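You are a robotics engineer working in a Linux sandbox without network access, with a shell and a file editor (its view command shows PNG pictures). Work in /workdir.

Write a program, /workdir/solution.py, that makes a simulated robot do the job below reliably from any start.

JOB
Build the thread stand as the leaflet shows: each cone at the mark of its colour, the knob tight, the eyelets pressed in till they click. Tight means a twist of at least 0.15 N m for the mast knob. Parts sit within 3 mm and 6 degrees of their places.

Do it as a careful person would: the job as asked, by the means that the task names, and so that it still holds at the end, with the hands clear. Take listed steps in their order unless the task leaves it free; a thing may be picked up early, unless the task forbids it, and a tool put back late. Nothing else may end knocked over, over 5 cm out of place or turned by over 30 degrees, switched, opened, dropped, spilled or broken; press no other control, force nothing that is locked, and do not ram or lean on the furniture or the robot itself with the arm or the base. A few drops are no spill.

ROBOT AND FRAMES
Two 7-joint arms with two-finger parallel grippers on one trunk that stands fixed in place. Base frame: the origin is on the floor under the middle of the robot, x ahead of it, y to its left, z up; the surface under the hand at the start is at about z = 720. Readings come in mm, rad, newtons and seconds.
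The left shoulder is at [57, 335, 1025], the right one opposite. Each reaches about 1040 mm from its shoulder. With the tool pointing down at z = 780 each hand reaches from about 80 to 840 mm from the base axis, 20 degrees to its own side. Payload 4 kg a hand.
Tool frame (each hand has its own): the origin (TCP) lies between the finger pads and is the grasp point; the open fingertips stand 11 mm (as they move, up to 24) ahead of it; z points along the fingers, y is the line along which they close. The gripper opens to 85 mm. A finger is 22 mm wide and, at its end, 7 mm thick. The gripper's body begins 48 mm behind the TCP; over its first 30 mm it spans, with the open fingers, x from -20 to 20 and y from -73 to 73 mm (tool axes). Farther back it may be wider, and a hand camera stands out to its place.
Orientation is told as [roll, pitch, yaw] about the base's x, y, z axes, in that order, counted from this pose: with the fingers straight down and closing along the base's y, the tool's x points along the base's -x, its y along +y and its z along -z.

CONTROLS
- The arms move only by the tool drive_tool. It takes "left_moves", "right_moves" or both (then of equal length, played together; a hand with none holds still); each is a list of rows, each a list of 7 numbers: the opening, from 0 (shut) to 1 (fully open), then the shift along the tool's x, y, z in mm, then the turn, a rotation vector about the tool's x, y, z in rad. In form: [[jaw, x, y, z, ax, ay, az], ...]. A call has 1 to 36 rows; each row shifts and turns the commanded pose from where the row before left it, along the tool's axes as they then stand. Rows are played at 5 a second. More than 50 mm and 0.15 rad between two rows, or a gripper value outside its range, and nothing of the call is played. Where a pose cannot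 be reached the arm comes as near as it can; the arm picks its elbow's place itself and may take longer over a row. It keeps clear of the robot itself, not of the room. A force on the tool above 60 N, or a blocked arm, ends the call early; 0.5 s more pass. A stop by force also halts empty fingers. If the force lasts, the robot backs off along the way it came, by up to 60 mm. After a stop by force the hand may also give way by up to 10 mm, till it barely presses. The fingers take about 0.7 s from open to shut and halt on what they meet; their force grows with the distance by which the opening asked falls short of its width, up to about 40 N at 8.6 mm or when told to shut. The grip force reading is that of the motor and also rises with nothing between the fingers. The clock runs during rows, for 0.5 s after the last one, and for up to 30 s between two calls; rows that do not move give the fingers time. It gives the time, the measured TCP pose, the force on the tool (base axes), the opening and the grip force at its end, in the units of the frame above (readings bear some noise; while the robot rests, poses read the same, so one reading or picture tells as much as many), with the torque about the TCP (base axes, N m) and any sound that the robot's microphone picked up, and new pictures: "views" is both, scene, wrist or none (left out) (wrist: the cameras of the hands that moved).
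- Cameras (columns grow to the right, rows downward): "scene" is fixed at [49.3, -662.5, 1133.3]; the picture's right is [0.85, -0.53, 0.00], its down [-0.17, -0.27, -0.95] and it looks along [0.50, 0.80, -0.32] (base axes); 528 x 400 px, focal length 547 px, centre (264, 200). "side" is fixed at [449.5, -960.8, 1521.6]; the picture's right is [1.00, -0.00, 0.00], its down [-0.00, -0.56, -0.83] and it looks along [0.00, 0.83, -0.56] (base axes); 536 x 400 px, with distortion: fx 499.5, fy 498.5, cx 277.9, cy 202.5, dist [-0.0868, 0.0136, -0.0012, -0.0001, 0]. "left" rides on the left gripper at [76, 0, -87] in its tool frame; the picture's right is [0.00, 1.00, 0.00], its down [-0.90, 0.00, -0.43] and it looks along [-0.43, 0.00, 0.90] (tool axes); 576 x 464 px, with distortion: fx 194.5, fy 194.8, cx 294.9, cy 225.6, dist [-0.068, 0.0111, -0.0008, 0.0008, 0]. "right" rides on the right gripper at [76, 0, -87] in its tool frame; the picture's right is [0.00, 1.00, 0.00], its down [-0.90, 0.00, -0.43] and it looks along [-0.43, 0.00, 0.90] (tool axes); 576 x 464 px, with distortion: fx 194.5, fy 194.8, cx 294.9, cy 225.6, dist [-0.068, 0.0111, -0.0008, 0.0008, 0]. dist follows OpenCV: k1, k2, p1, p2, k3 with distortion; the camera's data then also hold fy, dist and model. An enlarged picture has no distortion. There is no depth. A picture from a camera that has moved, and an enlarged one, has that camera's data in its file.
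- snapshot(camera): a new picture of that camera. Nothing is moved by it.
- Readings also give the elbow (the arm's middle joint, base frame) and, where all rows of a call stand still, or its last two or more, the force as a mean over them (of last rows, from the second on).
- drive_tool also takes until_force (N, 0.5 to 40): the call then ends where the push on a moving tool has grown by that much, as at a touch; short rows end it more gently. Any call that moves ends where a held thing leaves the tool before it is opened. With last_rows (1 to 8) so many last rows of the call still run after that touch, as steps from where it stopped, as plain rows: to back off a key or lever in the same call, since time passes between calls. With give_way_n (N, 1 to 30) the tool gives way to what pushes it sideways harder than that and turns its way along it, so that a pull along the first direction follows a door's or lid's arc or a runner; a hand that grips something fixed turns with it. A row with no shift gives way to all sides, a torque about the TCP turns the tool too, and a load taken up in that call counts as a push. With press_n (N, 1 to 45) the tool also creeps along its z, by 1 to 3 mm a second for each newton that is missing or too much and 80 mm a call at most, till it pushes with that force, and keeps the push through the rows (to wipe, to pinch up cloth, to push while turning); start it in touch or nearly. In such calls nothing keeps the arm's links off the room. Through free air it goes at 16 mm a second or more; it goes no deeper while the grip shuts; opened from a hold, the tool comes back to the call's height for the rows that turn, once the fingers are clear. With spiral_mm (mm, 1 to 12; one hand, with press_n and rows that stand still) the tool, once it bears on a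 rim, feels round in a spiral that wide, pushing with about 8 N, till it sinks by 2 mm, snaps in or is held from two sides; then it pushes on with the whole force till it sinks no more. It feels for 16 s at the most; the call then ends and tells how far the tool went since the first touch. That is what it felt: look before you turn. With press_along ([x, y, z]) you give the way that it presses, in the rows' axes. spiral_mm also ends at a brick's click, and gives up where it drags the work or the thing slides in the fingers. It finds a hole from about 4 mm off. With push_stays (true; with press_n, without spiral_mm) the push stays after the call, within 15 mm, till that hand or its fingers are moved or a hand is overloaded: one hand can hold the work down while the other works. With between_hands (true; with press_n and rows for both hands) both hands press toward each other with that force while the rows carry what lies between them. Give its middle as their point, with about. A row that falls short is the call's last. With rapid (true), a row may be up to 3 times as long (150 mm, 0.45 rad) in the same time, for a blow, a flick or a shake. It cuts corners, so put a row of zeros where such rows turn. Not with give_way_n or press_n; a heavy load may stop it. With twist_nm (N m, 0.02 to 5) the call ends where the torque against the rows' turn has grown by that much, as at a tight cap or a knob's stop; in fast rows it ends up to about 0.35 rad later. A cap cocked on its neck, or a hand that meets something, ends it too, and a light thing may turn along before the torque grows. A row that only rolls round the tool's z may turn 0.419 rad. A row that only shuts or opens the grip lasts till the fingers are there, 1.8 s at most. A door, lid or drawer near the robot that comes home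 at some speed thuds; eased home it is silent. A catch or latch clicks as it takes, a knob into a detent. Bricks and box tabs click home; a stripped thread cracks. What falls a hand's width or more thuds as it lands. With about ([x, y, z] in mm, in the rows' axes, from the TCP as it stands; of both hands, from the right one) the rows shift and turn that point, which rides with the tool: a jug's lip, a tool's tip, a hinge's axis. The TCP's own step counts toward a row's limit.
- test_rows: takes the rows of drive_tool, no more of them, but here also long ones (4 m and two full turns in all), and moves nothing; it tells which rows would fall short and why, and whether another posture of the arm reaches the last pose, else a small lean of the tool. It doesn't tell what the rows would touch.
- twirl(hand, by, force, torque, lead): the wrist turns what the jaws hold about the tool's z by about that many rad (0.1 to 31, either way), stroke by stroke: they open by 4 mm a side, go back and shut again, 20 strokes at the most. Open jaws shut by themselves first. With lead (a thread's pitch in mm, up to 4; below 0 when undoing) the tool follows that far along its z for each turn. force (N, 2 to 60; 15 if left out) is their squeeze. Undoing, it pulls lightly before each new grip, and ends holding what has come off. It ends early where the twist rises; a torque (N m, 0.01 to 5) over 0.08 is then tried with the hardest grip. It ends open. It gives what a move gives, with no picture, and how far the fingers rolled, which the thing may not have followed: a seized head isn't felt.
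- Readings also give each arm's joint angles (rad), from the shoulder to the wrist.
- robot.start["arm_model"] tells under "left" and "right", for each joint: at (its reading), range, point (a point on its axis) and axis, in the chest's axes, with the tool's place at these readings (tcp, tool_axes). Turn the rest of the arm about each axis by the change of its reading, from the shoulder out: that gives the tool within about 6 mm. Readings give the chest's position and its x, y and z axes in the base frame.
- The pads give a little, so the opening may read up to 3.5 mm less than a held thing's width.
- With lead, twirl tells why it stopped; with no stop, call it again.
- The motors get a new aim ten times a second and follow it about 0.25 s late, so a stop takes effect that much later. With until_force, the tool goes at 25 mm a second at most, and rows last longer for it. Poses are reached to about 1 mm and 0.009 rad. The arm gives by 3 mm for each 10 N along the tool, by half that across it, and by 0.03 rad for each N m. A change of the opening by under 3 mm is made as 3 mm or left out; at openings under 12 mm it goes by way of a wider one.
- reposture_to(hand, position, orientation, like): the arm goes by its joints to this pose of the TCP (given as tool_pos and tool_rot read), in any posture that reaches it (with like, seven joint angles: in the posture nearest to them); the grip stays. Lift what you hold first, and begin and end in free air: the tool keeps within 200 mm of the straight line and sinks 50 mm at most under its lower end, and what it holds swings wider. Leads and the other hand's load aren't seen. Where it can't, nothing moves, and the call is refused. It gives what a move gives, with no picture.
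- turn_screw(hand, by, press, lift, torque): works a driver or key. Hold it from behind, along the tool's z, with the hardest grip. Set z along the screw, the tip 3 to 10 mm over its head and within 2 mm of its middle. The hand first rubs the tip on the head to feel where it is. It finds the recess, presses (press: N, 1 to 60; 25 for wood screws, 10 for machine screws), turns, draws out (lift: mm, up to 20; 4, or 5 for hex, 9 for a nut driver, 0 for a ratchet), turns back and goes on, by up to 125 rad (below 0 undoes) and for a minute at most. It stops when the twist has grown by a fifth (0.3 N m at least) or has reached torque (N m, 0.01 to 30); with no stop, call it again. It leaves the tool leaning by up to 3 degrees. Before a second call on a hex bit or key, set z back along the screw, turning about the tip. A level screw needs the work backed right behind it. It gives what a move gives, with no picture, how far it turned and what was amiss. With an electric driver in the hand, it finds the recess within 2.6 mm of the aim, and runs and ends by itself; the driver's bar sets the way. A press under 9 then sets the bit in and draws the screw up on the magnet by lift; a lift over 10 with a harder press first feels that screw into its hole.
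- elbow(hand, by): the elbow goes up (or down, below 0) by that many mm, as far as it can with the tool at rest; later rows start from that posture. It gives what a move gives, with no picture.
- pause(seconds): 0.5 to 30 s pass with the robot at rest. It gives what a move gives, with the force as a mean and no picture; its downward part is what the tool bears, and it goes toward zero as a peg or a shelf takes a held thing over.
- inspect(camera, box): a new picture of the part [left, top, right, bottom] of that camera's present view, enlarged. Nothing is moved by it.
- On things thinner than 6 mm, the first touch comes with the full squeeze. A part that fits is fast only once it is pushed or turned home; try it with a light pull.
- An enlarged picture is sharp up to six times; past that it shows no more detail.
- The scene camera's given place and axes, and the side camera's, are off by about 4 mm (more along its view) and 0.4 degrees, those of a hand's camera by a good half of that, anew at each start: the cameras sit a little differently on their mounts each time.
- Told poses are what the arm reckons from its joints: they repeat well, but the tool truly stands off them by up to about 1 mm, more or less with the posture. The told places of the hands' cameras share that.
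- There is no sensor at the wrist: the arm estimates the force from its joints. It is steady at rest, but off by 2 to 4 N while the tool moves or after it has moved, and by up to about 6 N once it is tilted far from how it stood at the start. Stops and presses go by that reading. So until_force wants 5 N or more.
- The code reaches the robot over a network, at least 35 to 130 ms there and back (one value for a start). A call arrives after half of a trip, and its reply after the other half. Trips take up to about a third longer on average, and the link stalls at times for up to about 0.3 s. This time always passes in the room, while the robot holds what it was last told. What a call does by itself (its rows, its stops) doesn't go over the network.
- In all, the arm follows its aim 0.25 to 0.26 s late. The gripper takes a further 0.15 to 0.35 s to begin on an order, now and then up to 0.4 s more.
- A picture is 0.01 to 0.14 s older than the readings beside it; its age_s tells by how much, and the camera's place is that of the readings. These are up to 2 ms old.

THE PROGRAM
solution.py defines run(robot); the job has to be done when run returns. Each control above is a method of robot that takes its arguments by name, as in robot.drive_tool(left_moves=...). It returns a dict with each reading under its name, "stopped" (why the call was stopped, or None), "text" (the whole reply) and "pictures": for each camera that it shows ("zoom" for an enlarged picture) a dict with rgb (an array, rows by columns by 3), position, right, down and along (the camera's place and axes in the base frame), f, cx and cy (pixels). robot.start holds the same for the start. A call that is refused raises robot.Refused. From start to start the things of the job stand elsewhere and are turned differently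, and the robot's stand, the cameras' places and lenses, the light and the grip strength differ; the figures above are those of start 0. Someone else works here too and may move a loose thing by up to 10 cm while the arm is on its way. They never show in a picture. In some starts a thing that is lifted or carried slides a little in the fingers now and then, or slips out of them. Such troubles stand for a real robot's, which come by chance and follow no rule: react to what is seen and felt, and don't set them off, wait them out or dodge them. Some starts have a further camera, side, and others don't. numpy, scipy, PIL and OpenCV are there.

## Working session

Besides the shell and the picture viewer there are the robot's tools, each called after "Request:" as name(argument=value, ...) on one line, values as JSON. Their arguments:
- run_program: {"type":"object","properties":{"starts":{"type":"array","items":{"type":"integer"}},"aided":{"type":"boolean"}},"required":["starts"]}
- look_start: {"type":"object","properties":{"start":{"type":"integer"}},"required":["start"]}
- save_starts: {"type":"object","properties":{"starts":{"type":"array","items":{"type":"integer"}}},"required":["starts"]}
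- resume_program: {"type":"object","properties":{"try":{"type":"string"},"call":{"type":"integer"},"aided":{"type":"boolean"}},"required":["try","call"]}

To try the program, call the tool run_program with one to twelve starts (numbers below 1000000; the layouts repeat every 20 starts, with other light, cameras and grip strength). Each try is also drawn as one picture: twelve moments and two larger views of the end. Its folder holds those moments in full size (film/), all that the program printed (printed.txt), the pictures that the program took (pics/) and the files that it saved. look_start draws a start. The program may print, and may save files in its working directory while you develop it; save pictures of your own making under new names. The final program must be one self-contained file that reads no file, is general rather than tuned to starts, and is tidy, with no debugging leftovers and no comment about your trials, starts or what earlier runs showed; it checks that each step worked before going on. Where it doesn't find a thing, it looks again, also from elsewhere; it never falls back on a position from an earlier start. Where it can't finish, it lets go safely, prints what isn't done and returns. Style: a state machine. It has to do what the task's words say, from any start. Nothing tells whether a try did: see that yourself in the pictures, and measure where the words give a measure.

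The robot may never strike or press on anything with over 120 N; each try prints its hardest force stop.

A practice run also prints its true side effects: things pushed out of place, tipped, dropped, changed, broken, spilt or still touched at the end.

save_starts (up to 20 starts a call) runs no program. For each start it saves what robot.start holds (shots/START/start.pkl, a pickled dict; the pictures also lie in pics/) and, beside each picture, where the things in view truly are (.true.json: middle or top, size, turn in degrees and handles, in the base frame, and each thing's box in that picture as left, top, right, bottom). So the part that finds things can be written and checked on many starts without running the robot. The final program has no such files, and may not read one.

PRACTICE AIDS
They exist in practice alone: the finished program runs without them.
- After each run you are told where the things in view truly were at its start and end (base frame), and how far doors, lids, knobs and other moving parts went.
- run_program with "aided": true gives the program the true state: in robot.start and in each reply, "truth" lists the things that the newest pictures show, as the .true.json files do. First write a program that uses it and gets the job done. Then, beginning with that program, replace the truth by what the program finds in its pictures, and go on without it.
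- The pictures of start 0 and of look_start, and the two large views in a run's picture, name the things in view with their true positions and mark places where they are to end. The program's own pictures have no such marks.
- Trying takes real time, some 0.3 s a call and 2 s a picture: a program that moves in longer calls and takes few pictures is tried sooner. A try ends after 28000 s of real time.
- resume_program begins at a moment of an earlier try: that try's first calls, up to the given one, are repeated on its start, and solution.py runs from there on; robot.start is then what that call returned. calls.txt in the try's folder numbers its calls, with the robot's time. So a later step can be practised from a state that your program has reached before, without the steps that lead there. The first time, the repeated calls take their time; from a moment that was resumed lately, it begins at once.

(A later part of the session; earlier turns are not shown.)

```bash
cd /workdir/dev; cat p1_geom.py p2_pieces.py p2_models.py
```

```text
"""Builds the thread stand: pads, holders, cones, masts, guide arm, knob and eyelets.

Lengths are in mm, angles in rad, forces in N; places are in the robot's base frame
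unless a name says otherwise.
"""
import functools
import itertools

import cv2
import numpy as np
from scipy import ndimage
from scipy.spatial import ConvexHull
from scipy.spatial.transform import Rotation

TABLE = 720.0
UP = np.array([0.0, 0.0, 1.0])
TOOL_DOWN = np.diag([-1.0, 1.0, -1.0])
SIDE = {"left": 1, "right": -1}
deg = np.radians


class Trouble(Exception):
    """A step did not work; it may work when it is tried again."""


class GiveUp(Exception):
    """The job cannot be carried on."""


# ---------------------------------------------------------------- poses

def turn(vector):
    """The matrix of a rotation vector."""
    return cv2.Rodrigues(np.asarray(vector, float))[0]


def turn_vector(matrix):
    return Rotation.from_matrix(matrix).as_rotvec()


def wrap(angle, period=2 * np.pi):
    return (angle + period / 2) % period - period / 2


def vec(x, y, z=0.0):
    return np.array([x, y, z], float)


def heading(angle):
    return vec(np.cos(angle), np.sin(angle))


class Pose:
    """A place p and axes R (as columns)."""

    def __init__(self, p=(0, 0, 0), R=None):
        self.p = np.array(p, float)
        self.R = np.eye(3) if R is None else np.array(R, float)

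    @staticmethod
    def upright(p, yaw=0.0):
        return Pose(p, turn(UP * yaw))

    @staticmethod
    def tool(p, yaw):
        """A tool that points straight down."""
        return Pose(p, turn(UP * yaw) @ TOOL_DOWN)

    def __call__(self, points):
        return np.asarray(points, float) @ self.R.T + self.p

    def __matmul__(self, other):
        return Pose(self(other.p), self.R @ other.R)

    def inverse(self):
        return Pose(-self.R.T @ self.p, self.R.T)

    def moved(self, shift):
        return Pose(self.p + shift, self.R)

    def raised(self, height):
        return self.moved(UP * height)

    def nudged(self, change):
        """Shifted by change[:3] and turned by change[3:], both in the outer axes."""
        return Pose(self.p + change[:3], turn(change[3:]) @ self.R)

    @property
    def yaw(self):
        return float(np.arctan2(-self.R[0, 1], self.R[1, 1]))

    @property
    def tilt(self):
        return float(np.arccos(np.clip(abs(self.R[2, 2]), 0, 1)))


# ---------------------------------------------------------------- convex shapes

# The way in which red, green and blue change at the edge of a patch of each colour.
SHADES = {None: (0, 0, 0), "grey": (-0.5, -0.2, 0.4), "dark": (-0.33, -0.33, -0.33), "hole": (-0.33, -0.33, -0.33),
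          "white": (-0.1, 0.1, 0.7), "red": (0.6, -0.6, 0.0), "yellow": (0.3, 0.3, -0.6),
          "blue": (-0.6, 0.0, 0.6), "green": (-0.6, 0.6, 0.0)}


class Piece:
    """A convex piece of a model.

    Outlines that lie against a solid of their own or a higher layer do not show. A flat
    piece shows only from the side that it faces. A piece of weight 0 is not looked for.
    """

    def __init__(self, corners, colour=None, layer=0, weight=1.0, facing=UP):
        self.corners = np.asarray(corners, float)
        self.solid = np.ptp(self.corners @ facing) > 1e-6
        self.colour, self.layer, self.weight, self.facing = colour, layer, weight, facing

    def planes(self):
        few = self.corners[::3] if len(self.corners) >= 96 else self.corners
        return np.unique(ConvexHull(few).equations.round(5), axis=0)

    def skin(self, spacing):
        """Points spread over the surface."""
        points = []
        for a, b, c in self.corners[ConvexHull(self.corners).simplices]:
            count = int(np.ceil(max(map(np.linalg.norm, (b - a, c - a, c - b))) / spacing))
            u, v = np.array([(i, j) for i in range(count + 1) for j in range(count + 1 - i)]).T / count
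            points.append(a + u[:, None] * (b - a) + v[:, None] * (c - a))
        points = np.vstack([self.corners, *points])
        return points[np.unique(np.round(points / spacing), axis=0, return_index=True)[1]]


class Solid:
    """A solid piece at its place in the room."""

    def __init__(self, piece, pose):
        self.corners = pose(piece.corners)
        self.low, self.high = self.corners.min(0), self.corners.max(0)
        self.normals = piece.planes[:, :3] @ pose.R.T
        self.offsets = piece.planes[:, 3] - self.normals @ pose.p

    def gap(self, points, limit):
        """About how far the nearest of the points is, up to a limit; below 0 if it is inside."""
        near = points[np.all((points > self.low - limit) & (points < self.high + limit), axis=1)]
        return min(limit, (near @ self.normals.T + self.offsets).max(1).min()) if len(near) else limit

    def hides(self, eye, points, margin=1.0):
        """Which of the points lie behind it."""
        rays = points - eye
        length = np.linalg.norm(rays, axis=1)
        rate = rays / length[:, None] @ self.normals.T
        when = (margin - self.normals @ eye - self.offsets) / np.where(np.abs(rate) < 1e-9, 1e-9, rate)
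        enter = np.where(rate < 0, when, 0).max(1, initial=0)
        leave = np.where(rate < 0, np.inf, when).min(1)
        return enter < np.minimum(leave, length - 2.5 * margin)


def solids_of(model, pose):
    return [Solid(piece, pose) for piece in model if piece.solid]


def circle(radius, z, x=0.0, y=0.0, count=48):
    angles = np.linspace(0, 2 * np.pi, count, endpoint=False)
    return np.column_stack([x + radius * np.cos(angles), y + radius * np.sin(angles), np.full(count, z)])


def oblong(depth, width, z, x=0.0, y=0.0, corner=0.0):
    signs = ((1, 1), (-1, 1), (-1, -1), (1, -1))
    return np.vstack([circle(corner, z, x + a * (depth / 2 - corner), y + b * (width / 2 - corner),
                             16 if corner else 1) for a, b in signs])


def drum(*rings, x=0.0, y=0.0):
    """A round solid from the radius and height of its rings."""
    return np.vstack([circle(radius, z, x, y) for radius, z in rings])


def post(*squares):
    """A square solid from the width and height of its sections."""
    return np.vstack([oblong(width, width, z) for width, z in squares])


def block(depth, width, low, high, x=0.0, y=0.0):
    return np.vstack([oblong(depth, width, low, x, y), oblong(depth, width, high, x, y)])


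# ---------------------------------------------------------------- the parts

PITCH = 78.0
PLATE = 14.0
SPINDLE_TOP = 84.0
SOCKET_X, SOCKET_TOP = 54.0, 54.0
PAD_HEIGHT = 8.6
ROWS = (-PITCH, 0.0, PITCH)
THREADS = ("yellow", "red", "blue")


class Kind:
    """A kind of part. Its model stands on z = 0 as it does in the finished stand.

    grip is the height of the TCP over the foot when it is held, width what the fingers then
    span, and period the turn after which it looks the same (0: it is round).
    """

    def __init__(self, name, model, grip=0.0, width=0.0, period=0.0, probes=None):
        self.name, self.model, self.probes = name, model, probes
        self.grip, self.width, self.period = grip, width, period
        self.corners = np.vstack([piece.corners for piece in model])
        self.height = self.corners[:, 2].max()

    def skin(self):
        return np.vstack([piece.skin(7.0) for piece in self.model if piece.solid])

    def held_model(self, closing, opening):
        """The model in the hand's shade, where only holes keep their shade. A pad gives along closing."""
        squash = np.clip(1 - (opening + 1.1) / self.width, 0, 0.05) if self is PAD else 0.0
        stretch = np.diag([1 + 1.4 * squash] * 2 + [1]) - 2.4 * squash * np.outer(closing, closing)
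        return [Piece(piece.corners @ stretch, None if piece.colour in ("white", "grey") else piece.colour,
                      piece.layer, piece.weight) for piece in self.model]


def base_kind(colours):
    """The base, about the foot of its middle spindle; x points to the socket."""
    model = [Piece(block(118, 240, 0, PLATE, 10.5), weight=0),
             Piece(block(24, 24, PLATE, SOCKET_TOP, SOCKET_X), layer=1, weight=0),
             Piece(oblong(24, 24, SOCKET_TOP, SOCKET_X), layer=2, weight=0.5)]
    for colour, y in zip(colours, ROWS):
        model += [Piece(oblong(12, 36, PLATE, -37, y, 2.5), colour, 1),
                  Piece(drum((3, PLATE), (3, SPINDLE_TOP - 2.5), (1.5, SPINDLE_TOP), y=y), layer=3, weight=0.5)]
    return Kind("base", model, grip=SOCKET_TOP + 2, width=24, period=2 * np.pi)


def guide_arm_kind(colours):
    """The guide arm, about the foot of its hub."""
    model = [Piece(block(24, 184, 0, 10, -SOCKET_X), "dark"), Piece(block(30, 24, 0, 10, -27), "dark"),
             Piece(post((24, 0), (24, 20)), "dark"), Piece(oblong(8.2, 8.2, 19), "hole", 1, 0.5)]
    for colour, hole, dot in zip(colours, ROWS, (-60, -18, 60)):
        model += [Piece(circle(6, 10, -SOCKET_X, dot), colour, 1), Piece(circle(5, 9.5, -SOCKET_X, hole), "hole", 1, 0.5)]
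    return Kind("guide arm", model, grip=26, width=24, period=2 * np.pi)


def cone_kind(colour):
    model = [Piece(drum((26.7, 2), (17.8, 97.5)), colour), Piece(drum((9.9, 97.5), (9.4, 108)), layer=1),
             Piece(circle(7.6, 108), "hole", 2)]
    return Kind(f"{colour} cone", model, grip=75, width=44)


PAD = Kind("pad", [Piece(drum((27, 0), (27, PAD_HEIGHT)), "grey"), Piece(circle(3.55, PAD_HEIGHT), "hole", 1)],
           grip=22.6, width=54)
HOLDER = Kind("cone holder", [Piece(drum((17.2, 0), (13.2, 40)), "white"), Piece(circle(3.45, 40), "hole", 1)],
              grip=38, width=31)
CONES = {colour: cone_kind(colour) for colour in THREADS}
LOWER_MAST = Kind("lower mast", [Piece(post((10, 0), (12, 1), (12, 119), (10, 120))),
                                 Piece(oblong(11, 11, 119.5), layer=1, weight=0.5)],
                  grip=112, width=12, period=np.pi / 2)
COUPLER = Kind("coupler", [Piece(post((23, 0), (23, 64)), "dark"), Piece(oblong(14.4, 14.4, 64), layer=1, weight=0.5)],
               grip=58, width=23, period=np.pi / 2)
UPPER_MAST = Kind("threaded mast", [Piece(post((10, 0), (12, 1), (12, 110))), Piece(post((8, 110), (8, 129), (7, 129.5))),
                                    Piece(drum((2.8, 129.5), (2.8, 140.5), (2, 141.5)))],
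                  grip=101, width=12, period=np.pi / 2)
KNOB = Kind("knob", [Piece(drum((13.6, 0), (13.6, 15)), "green"), Piece(circle(3.25, 15), "hole", 1)],
            grip=26, width=27.5)
EYELET = Kind("eyelet", [Piece(drum((8, 9), (8, 17.5), (6.5, 19)), "white"), Piece(drum((4, 0), (5, 1.5), (5, 9)), "white")],
              grip=35, width=16)

# The rack, about the foot of its first eyelet; x runs along it to the masts.
RACK_TOP = 32.0
RACK = Kind("rack", [Piece(block(206.5, 53.5, 0, RACK_TOP, 76.7), weight=0.3)], period=2 * np.pi)
RACK_PLACES = [(EYELET, vec(x, 0, RACK_TOP - 9)) for x in (0, 35, 70)]
RACK_PLACES += [(LOWER_MAST, vec(111.5, 0, 7)), (UPPER_MAST, vec(157.5, 0, 7))]
FULL_RACK = Kind("rack", RACK.model + [Piece(piece.corners + place, piece.colour, piece.layer + 1, piece.weight)
                                       for kind, place in RACK_PLACES for piece in kind.model
                                       if piece is not EYELET.model[1]], period=2 * np.pi)

# The leaflet on its prop, about the middle of its foot.
LEAFLET = Kind("leaflet", [Piece([(x, y, z) for x, z in ((-2, 0), (150, 268), (190, 0)) for y in (-214, 214)])],
               period=2 * np.pi,
               probes=[("white", [(8, y, 15) for y in range(-200, 201, 25)], [(-9, y, 0) for y in range(-200, 201, 25)])]
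               + [("white", [(x, side * 204, x * 1.75 + 2) for x in (5, 10, 15)],
                   [(x, side * 218, x * 1.75 + 2) for x in (0, 3, 6)]) for side in (1, -1)])

# The table with the wall behind it, about a point on its middle line.
TABLE_DEPTH = 590.0
ROOM = Kind("table", [Piece(block(100, 3000, 0, 1200, TABLE_DEPTH / 2 + 50)), Piece(block(TABLE_DEPTH, 3000, -40, 0))],
            period=2 * np.pi,
            probes=[("wood", *[[(side * (TABLE_DEPTH / 2 + out), y, 0) for y in range(-300, 301, 20)] for out in (-7, 7)])
                    for side in (1, -1)])
```

```bash
cd /workdir/dev; cat p3_vision.py p4_hand.py
```

```text
# ---------------------------------------------------------------- pictures and model fits

LENS_SPREAD = np.array([2.0, 2.0, 2.0, 0.004, 0.004, 0.004])


class Lens:
    """A hand camera's told mount in the tool's axes, and how far its true pose is off that."""

    def __init__(self, mount):
        self.mount = mount
        self.error = Pose()


class View:
    """A picture from a hand's camera, with the camera's pose when it was taken."""

    def __init__(self, picture, lens):
        self.rgb = np.asarray(picture["rgb"], np.float32)
        axes = np.array([picture["right"], picture["down"], picture["along"]], float).T
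        self.told = Pose(picture["position"], Rotation.from_matrix(axes).as_matrix())
        self.lens = lens
        self.f = np.array([picture["f"], picture.get("fy", picture["f"])], float)
        self.centre = np.array([picture["cx"], picture["cy"]], float)
        self.dist = picture.get("dist")
        self.size = np.array(self.rgb.shape[1::-1])
        self.hand_solids = []
        self._smooth = {}

    @property
    def camera(self):
        return self.told @ self.lens.error

    @property
    def tool(self):
        return self.told @ self.lens.mount.inverse()

    def project(self, points, camera=None):
        camera = camera or self.camera
        local = (np.asarray(points, float) - camera.p) @ camera.R
        flat = np.clip(local[..., :2] / np.maximum(local[..., 2:], 1.0), -4, 4)
        if self.dist is not None:
            k1, k2, p1, p2 = self.dist[:4]
            x, y = flat[..., 0], flat[..., 1]
            r2 = x * x + y * y
            gain = 1 + k1 * r2 + k2 * r2 * r2
            flat = np.stack([x * gain + 2 * p1 * x * y + p2 * (r2 + 2 * x * x),
                             y * gain + 2 * p2 * x * y + p1 * (r2 + 2 * y * y)], -1)
        return flat * self.f + self.centre - 0.5

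    def scale(self, point):
        """Pixels per mm at a point."""
        camera = self.camera
        return self.f[0] / max((point - camera.p) @ camera.R[:, 2], 20.0)

    def inside(self, pixels, margin=3):
        return np.all((pixels >= margin) & (pixels < self.size - 1 - margin), axis=-1)

    def read(self, pixels, blur=0.0):
        """The colours at a two-dimensional array of pixel places."""
        blur = round(blur * 2) / 2
        if blur not in self._smooth:
            self._smooth[blur] = cv2.GaussianBlur(self.rgb, (0, 0), blur) if blur else self.rgb
        return cv2.remap(self._smooth[blur], pixels.astype(np.float32), None, cv2.INTER_LINEAR,
                         borderMode=cv2.BORDER_REPLICATE)

    def shows(self, points, solids=()):
        """Which points are in the picture, and behind neither the hand nor the solids."""
        eye = self.camera.p
        shown = self.inside(self.project(points))
        if shown.any():
            low, high = np.minimum(points.min(0), eye), np.maximum(points.max(0), eye)
            for solid in [*self.hand_solids, *solids]:
                if np.all(solid.low < high + 2) and np.all(solid.high > low - 2):
                    shown[shown] = ~solid.hides(eye, points[shown])
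        return shown


class Edges:
    """Points along a model's outline as one view shows it, with their outward normals."""

    def __init__(self, view, model, pose, solids=()):
        self.view = view
        eye = pose.inverse()(view.camera.p)
        pieces = [p for p in model if p.solid or p.facing @ (eye - p.corners[0]) > 0]
        flat = [view.project(pose(p.corners)).astype(np.float32) for p in pieces]
        rings = [cv2.convexHull(f, clockwise=False, returnPoints=False)[:, 0] for f in flat]
        rows = [(np.zeros((0, 3)), np.zeros((0, 2)), np.zeros((0, 3)), np.zeros(0))]
        for piece, pixels, ring in zip(pieces, flat, rings):
            if not piece.weight or len(ring) < 3:
                continue
            following = np.roll(ring, -1)
            sides = (pixels[following] - pixels[ring]).astype(float)
            length = np.linalg.norm(sides, axis=1) + 1e-9
            ends = np.cumsum(length)
            count = int(np.clip(ends[-1] / 4, 16, 140))
            along = (np.arange(count) + 0.5) * ends[-1] / count
            k = np.minimum(np.searchsorted(ends, along), len(ring) - 1)
            share = ((along - ends[k] + length[k]) / length[k])[:, None]
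            points = piece.corners[ring[k]] * (1 - share) + piece.corners[following[k]] * share
            normals = sides[k][:, ::-1] * [1, -1] / length[k][:, None]
            outside = view.project(pose(points)) + normals * 0.7
            keep = np.ones(count, bool)
            for cover, corners, outline in zip(pieces, flat, rings):
                if cover is not piece and cover.solid and cover.layer >= piece.layer:
                    keep &= ~within(corners[outline], outside)
            rows.append((points[keep], normals[keep], np.tile(SHADES[piece.colour], (keep.sum(), 1)),
                         np.full(keep.sum(), piece.weight)))
        columns = [np.concatenate(column) for column in zip(*rows)]
        shown = view.shows(pose(columns[0]), solids)
        self.points, self.normals, self.shades, self.weights = (column[shown] for column in columns)
        self.share = shown.mean() if len(shown) else 0.0

    def contrast(self, pixels, blur):
        """How clearly the expected edge shows at pixels (points x places x 2), and the colour step."""
        half = self.normals[:, None] * max(0.8, blur)
        inner, outer = self.view.read(pixels - half, blur), self.view.read(pixels + half, blur)
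        change = inner - outer
        signed = np.any(self.shades != 0, axis=1)[:, None]
        step = np.where(signed, np.einsum("ijk,ik->ij", change, self.shades),
                        np.sqrt((change ** 2).mean(-1)))
        return step / ((inner + outer).mean(-1) / 2 + 40), step

    def seek(self, pose, reach):
        """Finds where the picture's edges lie, within reach (pixels) along each normal."""
        start = self.view.project(pose(self.points))
        blur = float(np.clip(reach / 5, 1.0, 3.0))
        offsets = np.linspace(-reach, reach, 2 * int(min(reach * 2, 20)) + 1)
        clear, step = self.contrast(start[:, None] + offsets[:, None] * self.normals[:, None], blur)
        middle = step[:, 1:-1]
        peak = (middle >= step[:, :-2]) & (middle > step[:, 2:])
        merit = np.sqrt(np.maximum(clear[:, 1:-1], 0)) * np.exp(-(offsets[1:-1] / reach) ** 2) * peak
        best = merit.argmax(1) + 1
        row = np.arange(len(best))
        before, top, after = (step[row, best + k] for k in (-1, 0, 1))
        fine = np.clip(0.5 * (after - before) / np.maximum(2 * top - before - after, 1e-6), -1, 1)
        self.found = start + (offsets[best] + fine * (offsets[1] - offsets[0]))[:, None] * self.normals
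        self.trust = np.clip((clear[row, best] - 0.01) / 0.05, 0, 1) * peak[row, best - 1]
        self.reach = np.full(len(best), reach)

    def misfit(self, pose):
        return ((self.view.project(pose(self.points)) - self.found) * self.normals).sum(1)


def within(polygon, pixels):
    """Which pixels lie in a convex polygon, as cv2.convexHull orders it."""
    sides = np.roll(polygon, -1, 0) - polygon
    away = pixels[:, None] - polygon
    return np.all(sides[:, 0] * away[..., 1] - sides[:, 1] * away[..., 0] >= 0, axis=1)


def slide_to_match(views, model, pose, radius, solids=(), axes=np.eye(3)[:2]):
    """The best match of the outline when it is slid along two axes: score and pose."""
    sets = [e for e in (Edges(v, model, pose, solids) for v in views) if len(e.points) >= 10]
    if not sets:
        return 0.0, pose
    scales = [e.view.scale(pose(e.points.mean(0))) for e in sets]
    step = max(radius / 14, 1.0 / max(scales))
    line = np.arange(-np.ceil(radius / step), np.ceil(radius / step) + 1) * step
    shifts = np.stack(np.meshgrid(line, line), -1).reshape(-1, 2) @ axes
    score = 0.0
    for edges, scale in zip(sets, scales):
        pixels = edges.view.project(pose(edges.points)[:, None] + shifts)
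        clear = edges.contrast(pixels, float(np.clip(step * scale * 0.7, 1, 4)))[0]
        score = score + edges.weights @ (np.tanh(clear / 0.12) * edges.view.inside(pixels))
    return float(score.max() / sum(e.weights.sum() for e in sets)), pose.moved(shifts[score.argmax()])


def leeway(shifts, turns, axes=np.eye(3), lever=np.zeros(3)):
    """The ways in which a pose may be off: shifts along and turns about axes (columns).

    lever leads from the point that it turns about to its origin.
    """
    rows = [np.r_[axis * size, 0, 0, 0] for axis, size in zip(axes.T, shifts) if size]
    rows += [np.r_[np.cross(axis, lever), axis] * size for axis, size in zip(axes.T, turns) if size]
    return np.array(rows)


def fit(views, model, pose, ways, reach=3.0, solids=(), lens=None):
    """Fits a model's pose, and the error of a lens if one is given, to the edges in the views.

    Gives the pose and the share of the visible outline that the pictures bear out.
    """
    first, first_error = pose, lens and lens.error
    amount = np.zeros(len(ways) + (6 if lens else 0))

    def take(values):
        if lens:
            lens.error = first_error.nudged(values[-6:] * LENS_SPREAD)
        return first.nudged(values[:len(ways)] @ ways)

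    def misfit(values):
        trial = take(values)
        return np.concatenate([e.misfit(trial) for e in sets])

    for span in np.geomspace(max(reach, 0.8), 0.8, 4).tolist() + [0.8]:
        sets = [e for e in (Edges(v, model, pose, solids) for v in views) if len(e.points) >= 8]
        if not sets:
            return first, 0.0
        for edges in sets:
            edges.seek(pose, max(span * edges.view.scale(pose(edges.points.mean(0))), 2.5))
        limit, trust, weight = (np.concatenate(c) for c in zip(*[(e.reach, e.trust, e.weights) for e in sets]))
        miss = misfit(amount)
        slope = np.array([(misfit(amount + d) - miss) / 0.01 for d in np.eye(len(amount)) * 0.01]).T
        for _ in range(4):
            share = 0.25 * weight * trust / (1 + (miss / (0.25 * limit)) ** 2) / np.maximum(limit / 4, 1) ** 2
            normal = slope.T @ (slope * share[:, None]) + np.eye(len(amount))
            change = -np.linalg.solve(normal, slope.T @ (share * miss) + amount)
            amount, miss = amount + change, miss + slope @ change
        pose = take(amount)
    return pose, float(weight @ (trust * (np.abs(miss) < 0.5 * limit)) / weight.sum())

# ---------------------------------------------------------------- the hands

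FULL_OPENING = 85.0
WRIST_LENGTH = 309.0
SHORTEST_ARM, LONGEST_ARM = 252.0, 728.0


def finger_length(opening):
    """How far the fingertips stand ahead of the TCP."""
    return float(np.interp(opening, (0, 12, 28, 40, 54, 70, 85), (24, 24.3, 23.5, 22.4, 20.2, 16.1, 11)))


@functools.lru_cache
def hand_shape(opening):
    """The pieces of the hand that its camera can see, and points all over it, in the tool's axes."""
    tip, gap = finger_length(opening), opening / 2
    knuckle = 66 + 8 * opening / FULL_OPENING

    def limb(side, *sections):
        return Piece([(a * x, side * y, z) for x, near, far, z in sections for a in (1, -1) for y in (near, far)])

    seen = [Piece(block(42, 70, -80, -48))]
    for side in (1, -1):
        seen += [limb(side, (11, gap, gap + 7.5, tip), (11, gap, gap + 7.5, tip - 38)),
                 limb(side, (7, gap + 7, gap + 9, tip - 3), (9, gap + 5, gap + 15, tip - 38)),
                 limb(side, (15, gap + 2, gap + 28, tip - 37), (20, gap - 1, gap + 30, tip - 50), (20, 6, knuckle, -80))]
    rest = [drum((46, -142), (46, -78))[::4], drum((50, -355), (50, -142))[::4], block(44, 36, -122, -76, 80),
            block(30, 34, -128, -82, -52), block(60, 96, -182, -146, 56)]
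    return seen, np.vstack([piece.skin(6.0) for piece in seen] + [Piece(c).skin(14.0) for c in rest])


class Arm:
    """The kinematics of one arm, from the robot's own description."""

    def __init__(self, model, chest, side):
        self.at = np.array(model["at"], float)
        self.axes = np.array(model["axis"], float) @ chest.R.T
        self.axes /= np.linalg.norm(self.axes, axis=1)[:, None]
        self.points = chest(model["point"])
        self.tool = chest @ Pose(model["tcp"], np.array(model["tool_axes"]).T)
        self.shoulder = vec(*self.points[0][:2], self.points[1][2])
        self.side = side

    def bearing(self, place):
        return float(np.arctan2(place[1] - self.shoulder[1], place[0] - self.shoulder[0]))

    def slack(self, tool):
        """How much farther the arm could stretch, or fold, than this pose needs."""
        length = np.linalg.norm(tool((0, 0, -WRIST_LENGTH)) - self.shoulder)
        return min(LONGEST_ARM - length, length - SHORTEST_ARM)

    def headroom(self, tool):
        """How far the tool can rise from this pose."""
        wrist = tool((0, 0, -WRIST_LENGTH)) - self.shoulder
        return np.sqrt(max((LONGEST_ARM - 1) ** 2 - wrist[:2] @ wrist[:2], 0)) - wrist[2]

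    def winding(self, tool):
        """The wrist's turn away from the end of its range, from 0 to a full turn."""
        return (self.side * (tool.yaw - self.bearing(tool.p))) % (2 * np.pi)

    def joints_for(self, tool):
        """Joint angles that reach a pose with the elbow up and a little outward."""
        angles = np.array([-self.side * self.bearing(tool.p), 0.7, -0.3, 1.3, 0, 1.2,
                           np.pi - self.winding(tool)])
        for _ in range(60):
            link, points, axes = Pose(), [], []
            for point, axis, change in zip(self.points, self.axes, angles - self.at):
                points.append(link(point))
                axes.append(link.R @ axis)
                swing = turn(axis * change)
                link = link @ Pose(point - swing @ point, swing)
            reached = link @ self.tool
            miss = np.r_[tool.p - reached.p, 300 * turn_vector(tool.R @ reached.R.T)]
            slope = np.vstack([np.cross(axes, reached.p - points).T, 300 * np.array(axes).T])
            slope[:, 2] = 0
            step = np.linalg.solve(slope.T @ slope + 25 * np.eye(7), slope.T @ miss)
            angles += step / max(1, np.abs(step).max() / 0.3)
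            angles[3] = max(angles[3], 0.1)
        angles[6] = np.clip(angles[6], -2.9, 2.9)
        return angles


class Hand:
    """One arm with its gripper and camera. aim is the pose that it was last told to take."""

    def __init__(self, robot, name, readings):
        self.robot, self.name, self.side, self.readings = robot, name, SIDE[name], readings
        chest = Pose(readings["chest position"], np.array(readings["chest axes"]).T)
        self.arm = Arm(robot.start["arm_model"][name], chest, self.side)
        self.rest = Pose.tool((330, self.side * 420, 1060), self.side * deg(90))
        self.aim, self.bias = self.pose, Pose()
        self.jaw = float(np.clip(self.opening / FULL_OPENING, 0, 1))
        self.heard, self.still = "", True
        self.lens = Lens(Pose())
        self.wide = View(robot.snapshot(camera=name)["pictures"][name], self.lens)
        self.lens.mount = self.pose.inverse() @ self.wide.told

    def reading(self, what):
        return self.readings[f"{self.name}_{what}"]

    @property
    def pose(self):
        angles = self.reading("tool_rot")
        return Pose(self.reading("tool_pos"), Rotation.from_euler("xyz", angles).as_matrix() @ TOOL_DOWN)

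    @property
    def seen(self):
        """The tool's pose among the things as its camera last placed them."""
        return self.pose @ self.bias

    @property
    def opening(self):
        return float(self.reading("width"))

    @property
    def force(self):
        return np.array(self.reading("force"), float)

    def note(self, reply):
        self.readings.update(reply)
        self.heard += reply["text"].lower()
        self.still = False
        return reply

    def pause(self, seconds=0.5):
        self.note(self.robot.pause(seconds=seconds))
        self.still = True

    def play(self, rows, **options):
        """Plays rows of shifts and turns; gives the reason if they were stopped."""
        for first in range(0, len(rows), 36):
            moves = [[self.jaw, *map(float, row)] for row in rows[first:first + 36]]
            reply = self.note(self.robot.drive_tool(**{f"{self.name}_moves": moves}, **options))
            if reply["stopped"]:
                return reply["stopped"]
        return None

    def follow(self, poses, step=45.0, **options):
        """Moves through poses in straight lines; gives the reason if it was stopped."""
        rows, here = [], self.aim
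        for there in poses:
            swing, shift = turn_vector(here.R.T @ there.R), there.p - here.p
            count = int(max(1, np.ceil(np.linalg.norm(shift) / step), np.ceil(np.linalg.norm(swing) / 0.145)))
            for k in range(count):
                axes = here.R @ turn(swing * k / count)
                rows.append(np.r_[axes.T @ shift / count, swing / count])
            here = there
        stopped = self.play(rows, **options)
        strayed = np.linalg.norm(self.pose.p - here.p) > 4
        self.aim = self.pose if stopped or strayed or "press_n" in options else here
        return stopped

    def shift(self, shift, step=45.0, **options):
        return self.follow([self.aim.moved(shift)], step, **options)

    def settle(self, tool):
        """Goes a short way to a pose, and makes up for what the arm falls short."""
        for _ in range(4):
            change = self.seen.inverse() @ tool
            if np.linalg.norm(change.p) < 0.2 and np.linalg.norm(turn_vector(change.R)) < 0.003:
                return
            if self.follow([self.aim @ change], 15.0):
                raise Trouble(f"the {self.name} hand was stopped")
            self.pause()

    def open_to(self, opening):
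        self.jaw = float(np.clip(opening / FULL_OPENING, 0, 1))
        self.play([np.zeros(6)])

    def unwind(self, tool):
        """Goes to a pose by the joints, in the working posture."""
        angles = Rotation.from_matrix(tool.R @ TOOL_DOWN).as_euler("xyz")
        self.note(self.robot.reposture_to(hand=self.name, position=tool.p.tolist(), orientation=angles.tolist(),
                                          like=self.arm.joints_for(tool).tolist()))
        self.aim = tool

    def camera_over(self, place, height, yaw):
        """The upright tool pose, as near as the arm reaches, that has the camera over a place."""
        tool = Pose.tool(vec(place[0], place[1], height), yaw)
        tool = tool.moved(-(tool.R @ self.lens.mount.p) * (1, 1, 0))
        return tool.moved(heading(self.arm.bearing(tool.p)) * 1.2 * min(self.arm.slack(tool) - 5, 0))

    def view(self, picture):
        view = View(picture, self.lens)
        view.hand_solids = solids_of(hand_shape(round(self.opening))[0], view.tool)
        self.bias = self.pose.inverse() @ view.tool
        return view

    def look(self, points=None, margin=8.0):
        """A picture: the whole view, or enlarged to hold the points and a margin (mm) round them."""
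        if not self.still:
            self.pause()
        if points is None:
            return self.view(self.robot.snapshot(camera=self.name)["pictures"][self.name])
        camera = self.pose @ self.lens.mount @ self.lens.error
        around = np.asarray(points, float).reshape(-1, 1, 3) + margin * np.vstack([np.eye(3), -np.eye(3)])
        pixels = self.wide.project(around.reshape(-1, 3), camera)
        size = self.wide.size
        low, high = np.clip(pixels.min(0), 0, size), np.clip(pixels.max(0), 0, size)
        half = size * np.clip(((high - low) / size).max(), 1 / 6, 0.95) / 2
        middle = np.clip((low + high) / 2, half, size - half)
        box = [int(round(v)) for v in (*(middle - half), *(middle + half))]
        return self.view(self.robot.inspect(camera=self.name, box=box)["pictures"]["zoom"])
```

```bash
cd /workdir/dev; cat p5_chart.py p6_scene.py p7_plan.py
```

```text
# ---------------------------------------------------------------- finding things

COLOURS = ("grey", "dark", "white", "red", "yellow", "blue", "green", "wood")
CELL = 3.0
BORDER = 150


def colour_masks(view):
    """For each of COLOURS, the pixels that have it, judged against the wood of the table."""
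    level = np.log(cv2.GaussianBlur(view.rgb, (0, 0), 0.7) + 8)
    red, warm, light = level[..., 0] - level[..., 1], level[..., 1] - level[..., 2], level.mean(-1)
    wood = (red > 0.04) & (red < 0.36) & (warm > 0.16) & (warm < 0.5)
    if wood.sum() < 500:
        return [np.zeros_like(wood)] * len(COLOURS)
    red, warm = red - np.median(red[wood]), warm - np.median(warm[wood])
    weights = wood.astype(np.float32) + 1e-3
    light = light - cv2.GaussianBlur(light * weights, (0, 0), 14) / cv2.GaussianBlur(weights, (0, 0), 14)
    plain = (warm < -0.15) & (warm > -0.56) & (red > -0.42) & (red < 0.0)
    return (plain & (light > -0.75) & (light < 0.2), (plain & (light < -0.35)) | (light < -0.9), plain & (light > 0.02),
             (red > 0.35) & (warm < 0), (warm > 0.4) & (np.abs(red) < 0.2), (red < -0.36) & (warm < -0.56),
             (red < -0.5) & (warm > -0.3), (np.abs(red) < 0.2) & (warm > -0.15) & (warm < 0.3))


class Chart:
    """What several whole views show over a patch of the table, level by level."""

    def __init__(self, views, low, high):
        self.views, self.low = views, np.array(low[:2], float)
        axes = [np.arange(a, b, CELL) for a, b in zip(low[:2], high[:2])]
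        self.grid = np.stack(np.meshgrid(*axes, [TABLE], indexing="ij"), -1)[:, :, 0]
        self.masks, self.levels = [], {}
        for view in views:
            free = np.ones(view.rgb.shape[:2], np.float32)
            for solid in view.hand_solids:
                cv2.fillConvexPoly(free, cv2.convexHull(view.project(solid.corners).astype(np.int32)), 0)
            free = cv2.erode(free, np.ones((7, 7)))
            self.masks.append([mask * free for mask in colour_masks(view)] + [free])

    def level(self, height):
        """For each colour, the share of the views that show it at each place at this height."""
        height = 5 * round(height / 5) if height < 50 else 10 * round(height / 10)
        if height not in self.levels:
            points, total = self.grid + UP * height, 0.0
            for view, masks in zip(self.views, self.masks):
                rays = points - view.camera.p
                steep = (np.maximum(-rays[..., 2:], 0) / np.linalg.norm(rays, axis=-1, keepdims=True)) ** 4
                pixels = view.project(points).astype(np.float32)
                total = total + steep * np.dstack([cv2.remap(mask, pixels, None, cv2.INTER_LINEAR) for mask in masks])
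            shares = np.moveaxis(total[..., :-1] / (total[..., -1:] + 0.01), -1, 0)
            self.levels[height] = dict(zip(COLOURS, np.pad(shares, ((0, 0), (BORDER, BORDER), (BORDER, BORDER))).astype(np.float32)))
        return self.levels[height]

    def mean(self, colour, points):
        """For each place of a model, the share of its points that have a colour."""
        rows, columns = self.grid.shape[:2]
        cells = np.round(points[:, :2] / CELL).astype(int) + BORDER
        return sum(self.level(z)[colour][i:i + rows, j:j + columns] for (i, j), z in zip(cells, points[:, 2])) / len(points)

    def guesses(self, kind, poses, count):
        """The likeliest places for a kind that rests in one of the poses: scores and poses."""
        scores = np.array([np.mean([self.mean(colour, inner) - 0.8 * self.mean(colour, outer)
                                    for colour, inner, outer in probes(kind, pose)], axis=0) for pose in poses])
        best = ndimage.gaussian_filter(scores.max(0), 0.7)
        peaks = np.argwhere((best == ndimage.maximum_filter(best, 9)) & (best > 0.25))
        peaks = sorted(peaks, key=lambda cell: -best[tuple(cell)])[:count]
        return [(float(best[i, j]), poses[scores[:, i, j].argmax()].moved(self.grid[i, j])) for i, j in peaks]


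def probes(kind, pose):
    """For each coloured piece, points that should have its colour and points that should not."""
    if kind.probes:
        return [(colour, pose(inner), pose(outer)) for colour, inner, outer in kind.probes]
    found, ways = [], circle(1, 0, count=10)
    for piece in kind.model:
        if piece.colour in COLOURS:
            corners = pose(piece.corners)
            middle = corners.mean(0)
            few = corners[np.linspace(0, len(corners) - 1, min(len(corners), 14)).astype(int)] - middle
            inner = middle + np.vstack([few * (0.7 if piece.solid else 0.5), few[::3] * 0.35])
            outer = [corners[(corners @ (ways + UP * rise).T).argmax(0)] + ways * 7 for rise in (-0.5, 0.5)]
            found.append((piece.colour, inner, np.vstack(outer)))
    return found


def turns_of(kind, middle=0.0, span=np.pi, step=deg(6)):
    """Upright poses at the origin that differ for this kind."""
    if not kind.period:
        return [Pose()]
    span = min(span, kind.period / 2)
    step = step if kind.period > np.pi else deg(15)
    return [Pose.upright((0, 0, 0), middle + yaw) for yaw in np.arange(-span, span - 1e-6, step)]


def on_table(kind, size=4.0):
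    return leeway((size, size, 0), (0, 0, 0.1 if kind.period else 0))


class Thing:
    """A thing of some kind, where it was last seen. It moves with the thing that it sits on."""

    def __init__(self, kind, pose, host=None):
        self.kind, self.host = kind, host
        self.pose = pose

    @property
    def pose(self):
        return self.host.pose @ self.seat if self.host else self.seat

    @pose.setter
    def pose(self, pose):
        self.seat = self.host.pose.inverse() @ pose if self.host else pose

    def put(self, pose, host=None):
        self.host = host
        self.pose = pose

    def solids(self):
        return solids_of(self.kind.model, self.pose)


class Scene:
    """Everything that is known to stand on the table."""

    def __init__(self):
        self.things = []
        self.base = self.rack = self.room = None

    def add(self, kind, pose, host=None):
        self.things.append(Thing(kind, pose, host))
        return self.things[-1]

    def solids(self, *without):
        return [solid for thing in self.things if thing not in without for solid in thing.solids()]

    def obstacles(self, *without):
        return self.solids(*without) + (self.room.solids() if self.room else [])

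    def has_room(self, kind, pose, *without):
        """Whether a thing could be there: on the table and not inside another."""
        if self.room and abs(self.room.pose.inverse()(pose.p)[0]) > TABLE_DEPTH / 2:
            return False
        points = pose(kind.skin)
        low = points[points[:, 2] < points[:, 2].min() + 8].mean(0, keepdims=True)
        others = self.solids(*without)
        return gap(others, points, 1.0) > -5 and gap(others, low, 2.0) > 1

    def spot(self, chart, kind, poses, *without, tries=10):
        """Where the chart's pictures show things of a kind: merits and poses, the best first."""
        found, others = [], self.solids(*without)
        for score, guess in chart.guesses(kind, poses, 200):
            if len(found) < tries and self.has_room(kind, guess, *without):
                views = [view for view in chart.views if view.scale(guess.p) > 0.3]
                pose, support = match(views, kind, guess, 6 + kind.height / 8, others)
                found.append((float(np.sqrt(score * support)), pose))
        return sorted(found, key=lambda entry: -entry[0])


def match(views, kind, guess, radius, solids):
    """Fits a thing on the table whose place is known within a radius, and its turn roughly."""
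    yaws = {0: [0], np.pi / 2: range(-45, 45, 15)}.get(kind.period, (-4, 0, 4))
    trials = [slide_to_match(views, kind.model, guess.nudged(np.r_[0, 0, 0, UP * deg(yaw)]), radius, solids) for yaw in yaws]
    return fit(views, kind.model, max(trials, key=lambda trial: trial[0])[1], on_table(kind), 4.0, solids)


def gap(solids, points, limit):
    low, high = points.min(0) - limit, points.max(0) + limit
    return min([limit] + [s.gap(points, limit) for s in solids if np.all(s.low < high) and np.all(s.high > low)])


# ---------------------------------------------------------------- grips and routes

CLEARANCE = 20.0
CRUISING_HEIGHT = 125.0
FINGER_ROOM = 13.0


def grasp(kind, yaw, lean):
    """The tool's pose in the axes of the part that it holds, leaning about the line of closing."""
    pivot = finger_length(kind.width) - 6
    tips = Pose.tool((0, 0, kind.grip - pivot + 11 * abs(np.sin(lean))), yaw)
    return tips @ Pose(R=turn((0, lean, 0))) @ Pose((0, 0, -pivot))


def grasp_yaws(kind):
    step = {0: deg(15), np.pi / 2: np.pi / 2}.get(kind.period, np.pi)
    return np.arange(0, 2 * np.pi - 1e-6, step)


def strain(hand, tool, rise, opening, solids):
    """How awkward it is to bring the open hand down to a pose from a height; inf if it cannot be done."""
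    slack = min(hand.arm.slack(tool), hand.arm.slack(tool.raised(rise)))
    wind = np.degrees(np.pi - abs(np.pi - hand.arm.winding(tool)))
    if slack < 0 or wind < 14:
        return np.inf
    points = tool(hand_shape(round(opening))[1])
    low, high = points.min(0) - 14, points.max(0) + 14
    gaps = np.array([14] + [s.gap(points, 14) for s in solids if np.all(s.low < high) and np.all(s.high > low)])
    if gaps.min() < -0.5:
        return np.inf
    across = max(0, -hand.side * tool.p[1] - 100)
    return max(0, 30 - slack) ** 2 / 30 + max(0, 40 - wind) ** 2 / 15 + ((14 - gaps) ** 2).sum() / 2 + across / 3


def route(hand, goal, solids, load=None):
    """Poses that lead from the hand's aim to a goal, up, across and down, clear of the solids."""
    arm, start = hand.arm, hand.aim
    points = hand_shape(round(hand.opening))[1]
    if load is not None:
        points = np.vstack([points, load])
    need = min(gap(solids, pose(points), CLEARANCE) for pose in (start, goal)) - 1.5
    windings = [arm.winding(start), arm.winding(goal)]
    leans = [turn_vector(Pose.tool(p.p, p.yaw).R.T @ p.R) for p in (start, goal)]

    def pose_at(place, done):
        yaw = arm.bearing(place) + hand.side * (windings[0] + done * (windings[1] - windings[0]))
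        pose = Pose.tool(place, yaw) @ Pose(R=turn(leans[0] + done * (leans[1] - leans[0])))
        return pose.raised(min(arm.headroom(pose), 0))

    def path(level, inward):
        a, b = vec(*start.p[:2], level), vec(*goal.p[:2], level)
        bends = [a, b] if inward is None else [vec(min(p[0], max(a[0], b[0]) - inward), *p[1:]) for p in (a, b)]
        stops = [(start.p, 0), (a, 0), (bends[0], 0), (bends[1], 1), (b, 1), (goal.p, 1)]
        poses = []
        for (p, before), (q, after) in zip(stops, stops[1:]):
            swing = (after - before) * (abs(windings[1] - windings[0]) + np.linalg.norm(leans[1] - leans[0]))
            count = int(np.ceil(max(np.linalg.norm(q - p) / 35, swing / 0.12)))
            poses += [pose_at(p + (q - p) * t, before + (after - before) * t) for t in np.arange(1, count + 1) / max(count, 1)]
        return poses[:-1] + [goal]

    lowest = max(start.p[2], goal.p[2])
    if np.linalg.norm((goal.p - start.p)[:2]) > 120:
        lowest = max(lowest, TABLE + CRUISING_HEIGHT + start.p[2] - start(points)[:, 2].min())
    choices = itertools.product(range(0, 300, 30), (None, 100, 200, 300))
    for rise, inward in sorted(choices, key=lambda c: c[0] + 0.8 * (c[1] or 0)):
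        poses = path(lowest + rise, inward)
        if all(arm.slack(p) > -1 and gap(solids, p(points), CLEARANCE) >= need for p in poses[:-1]):
            return poses
    raise Trouble(f"no clear way for the {hand.name} hand")
```

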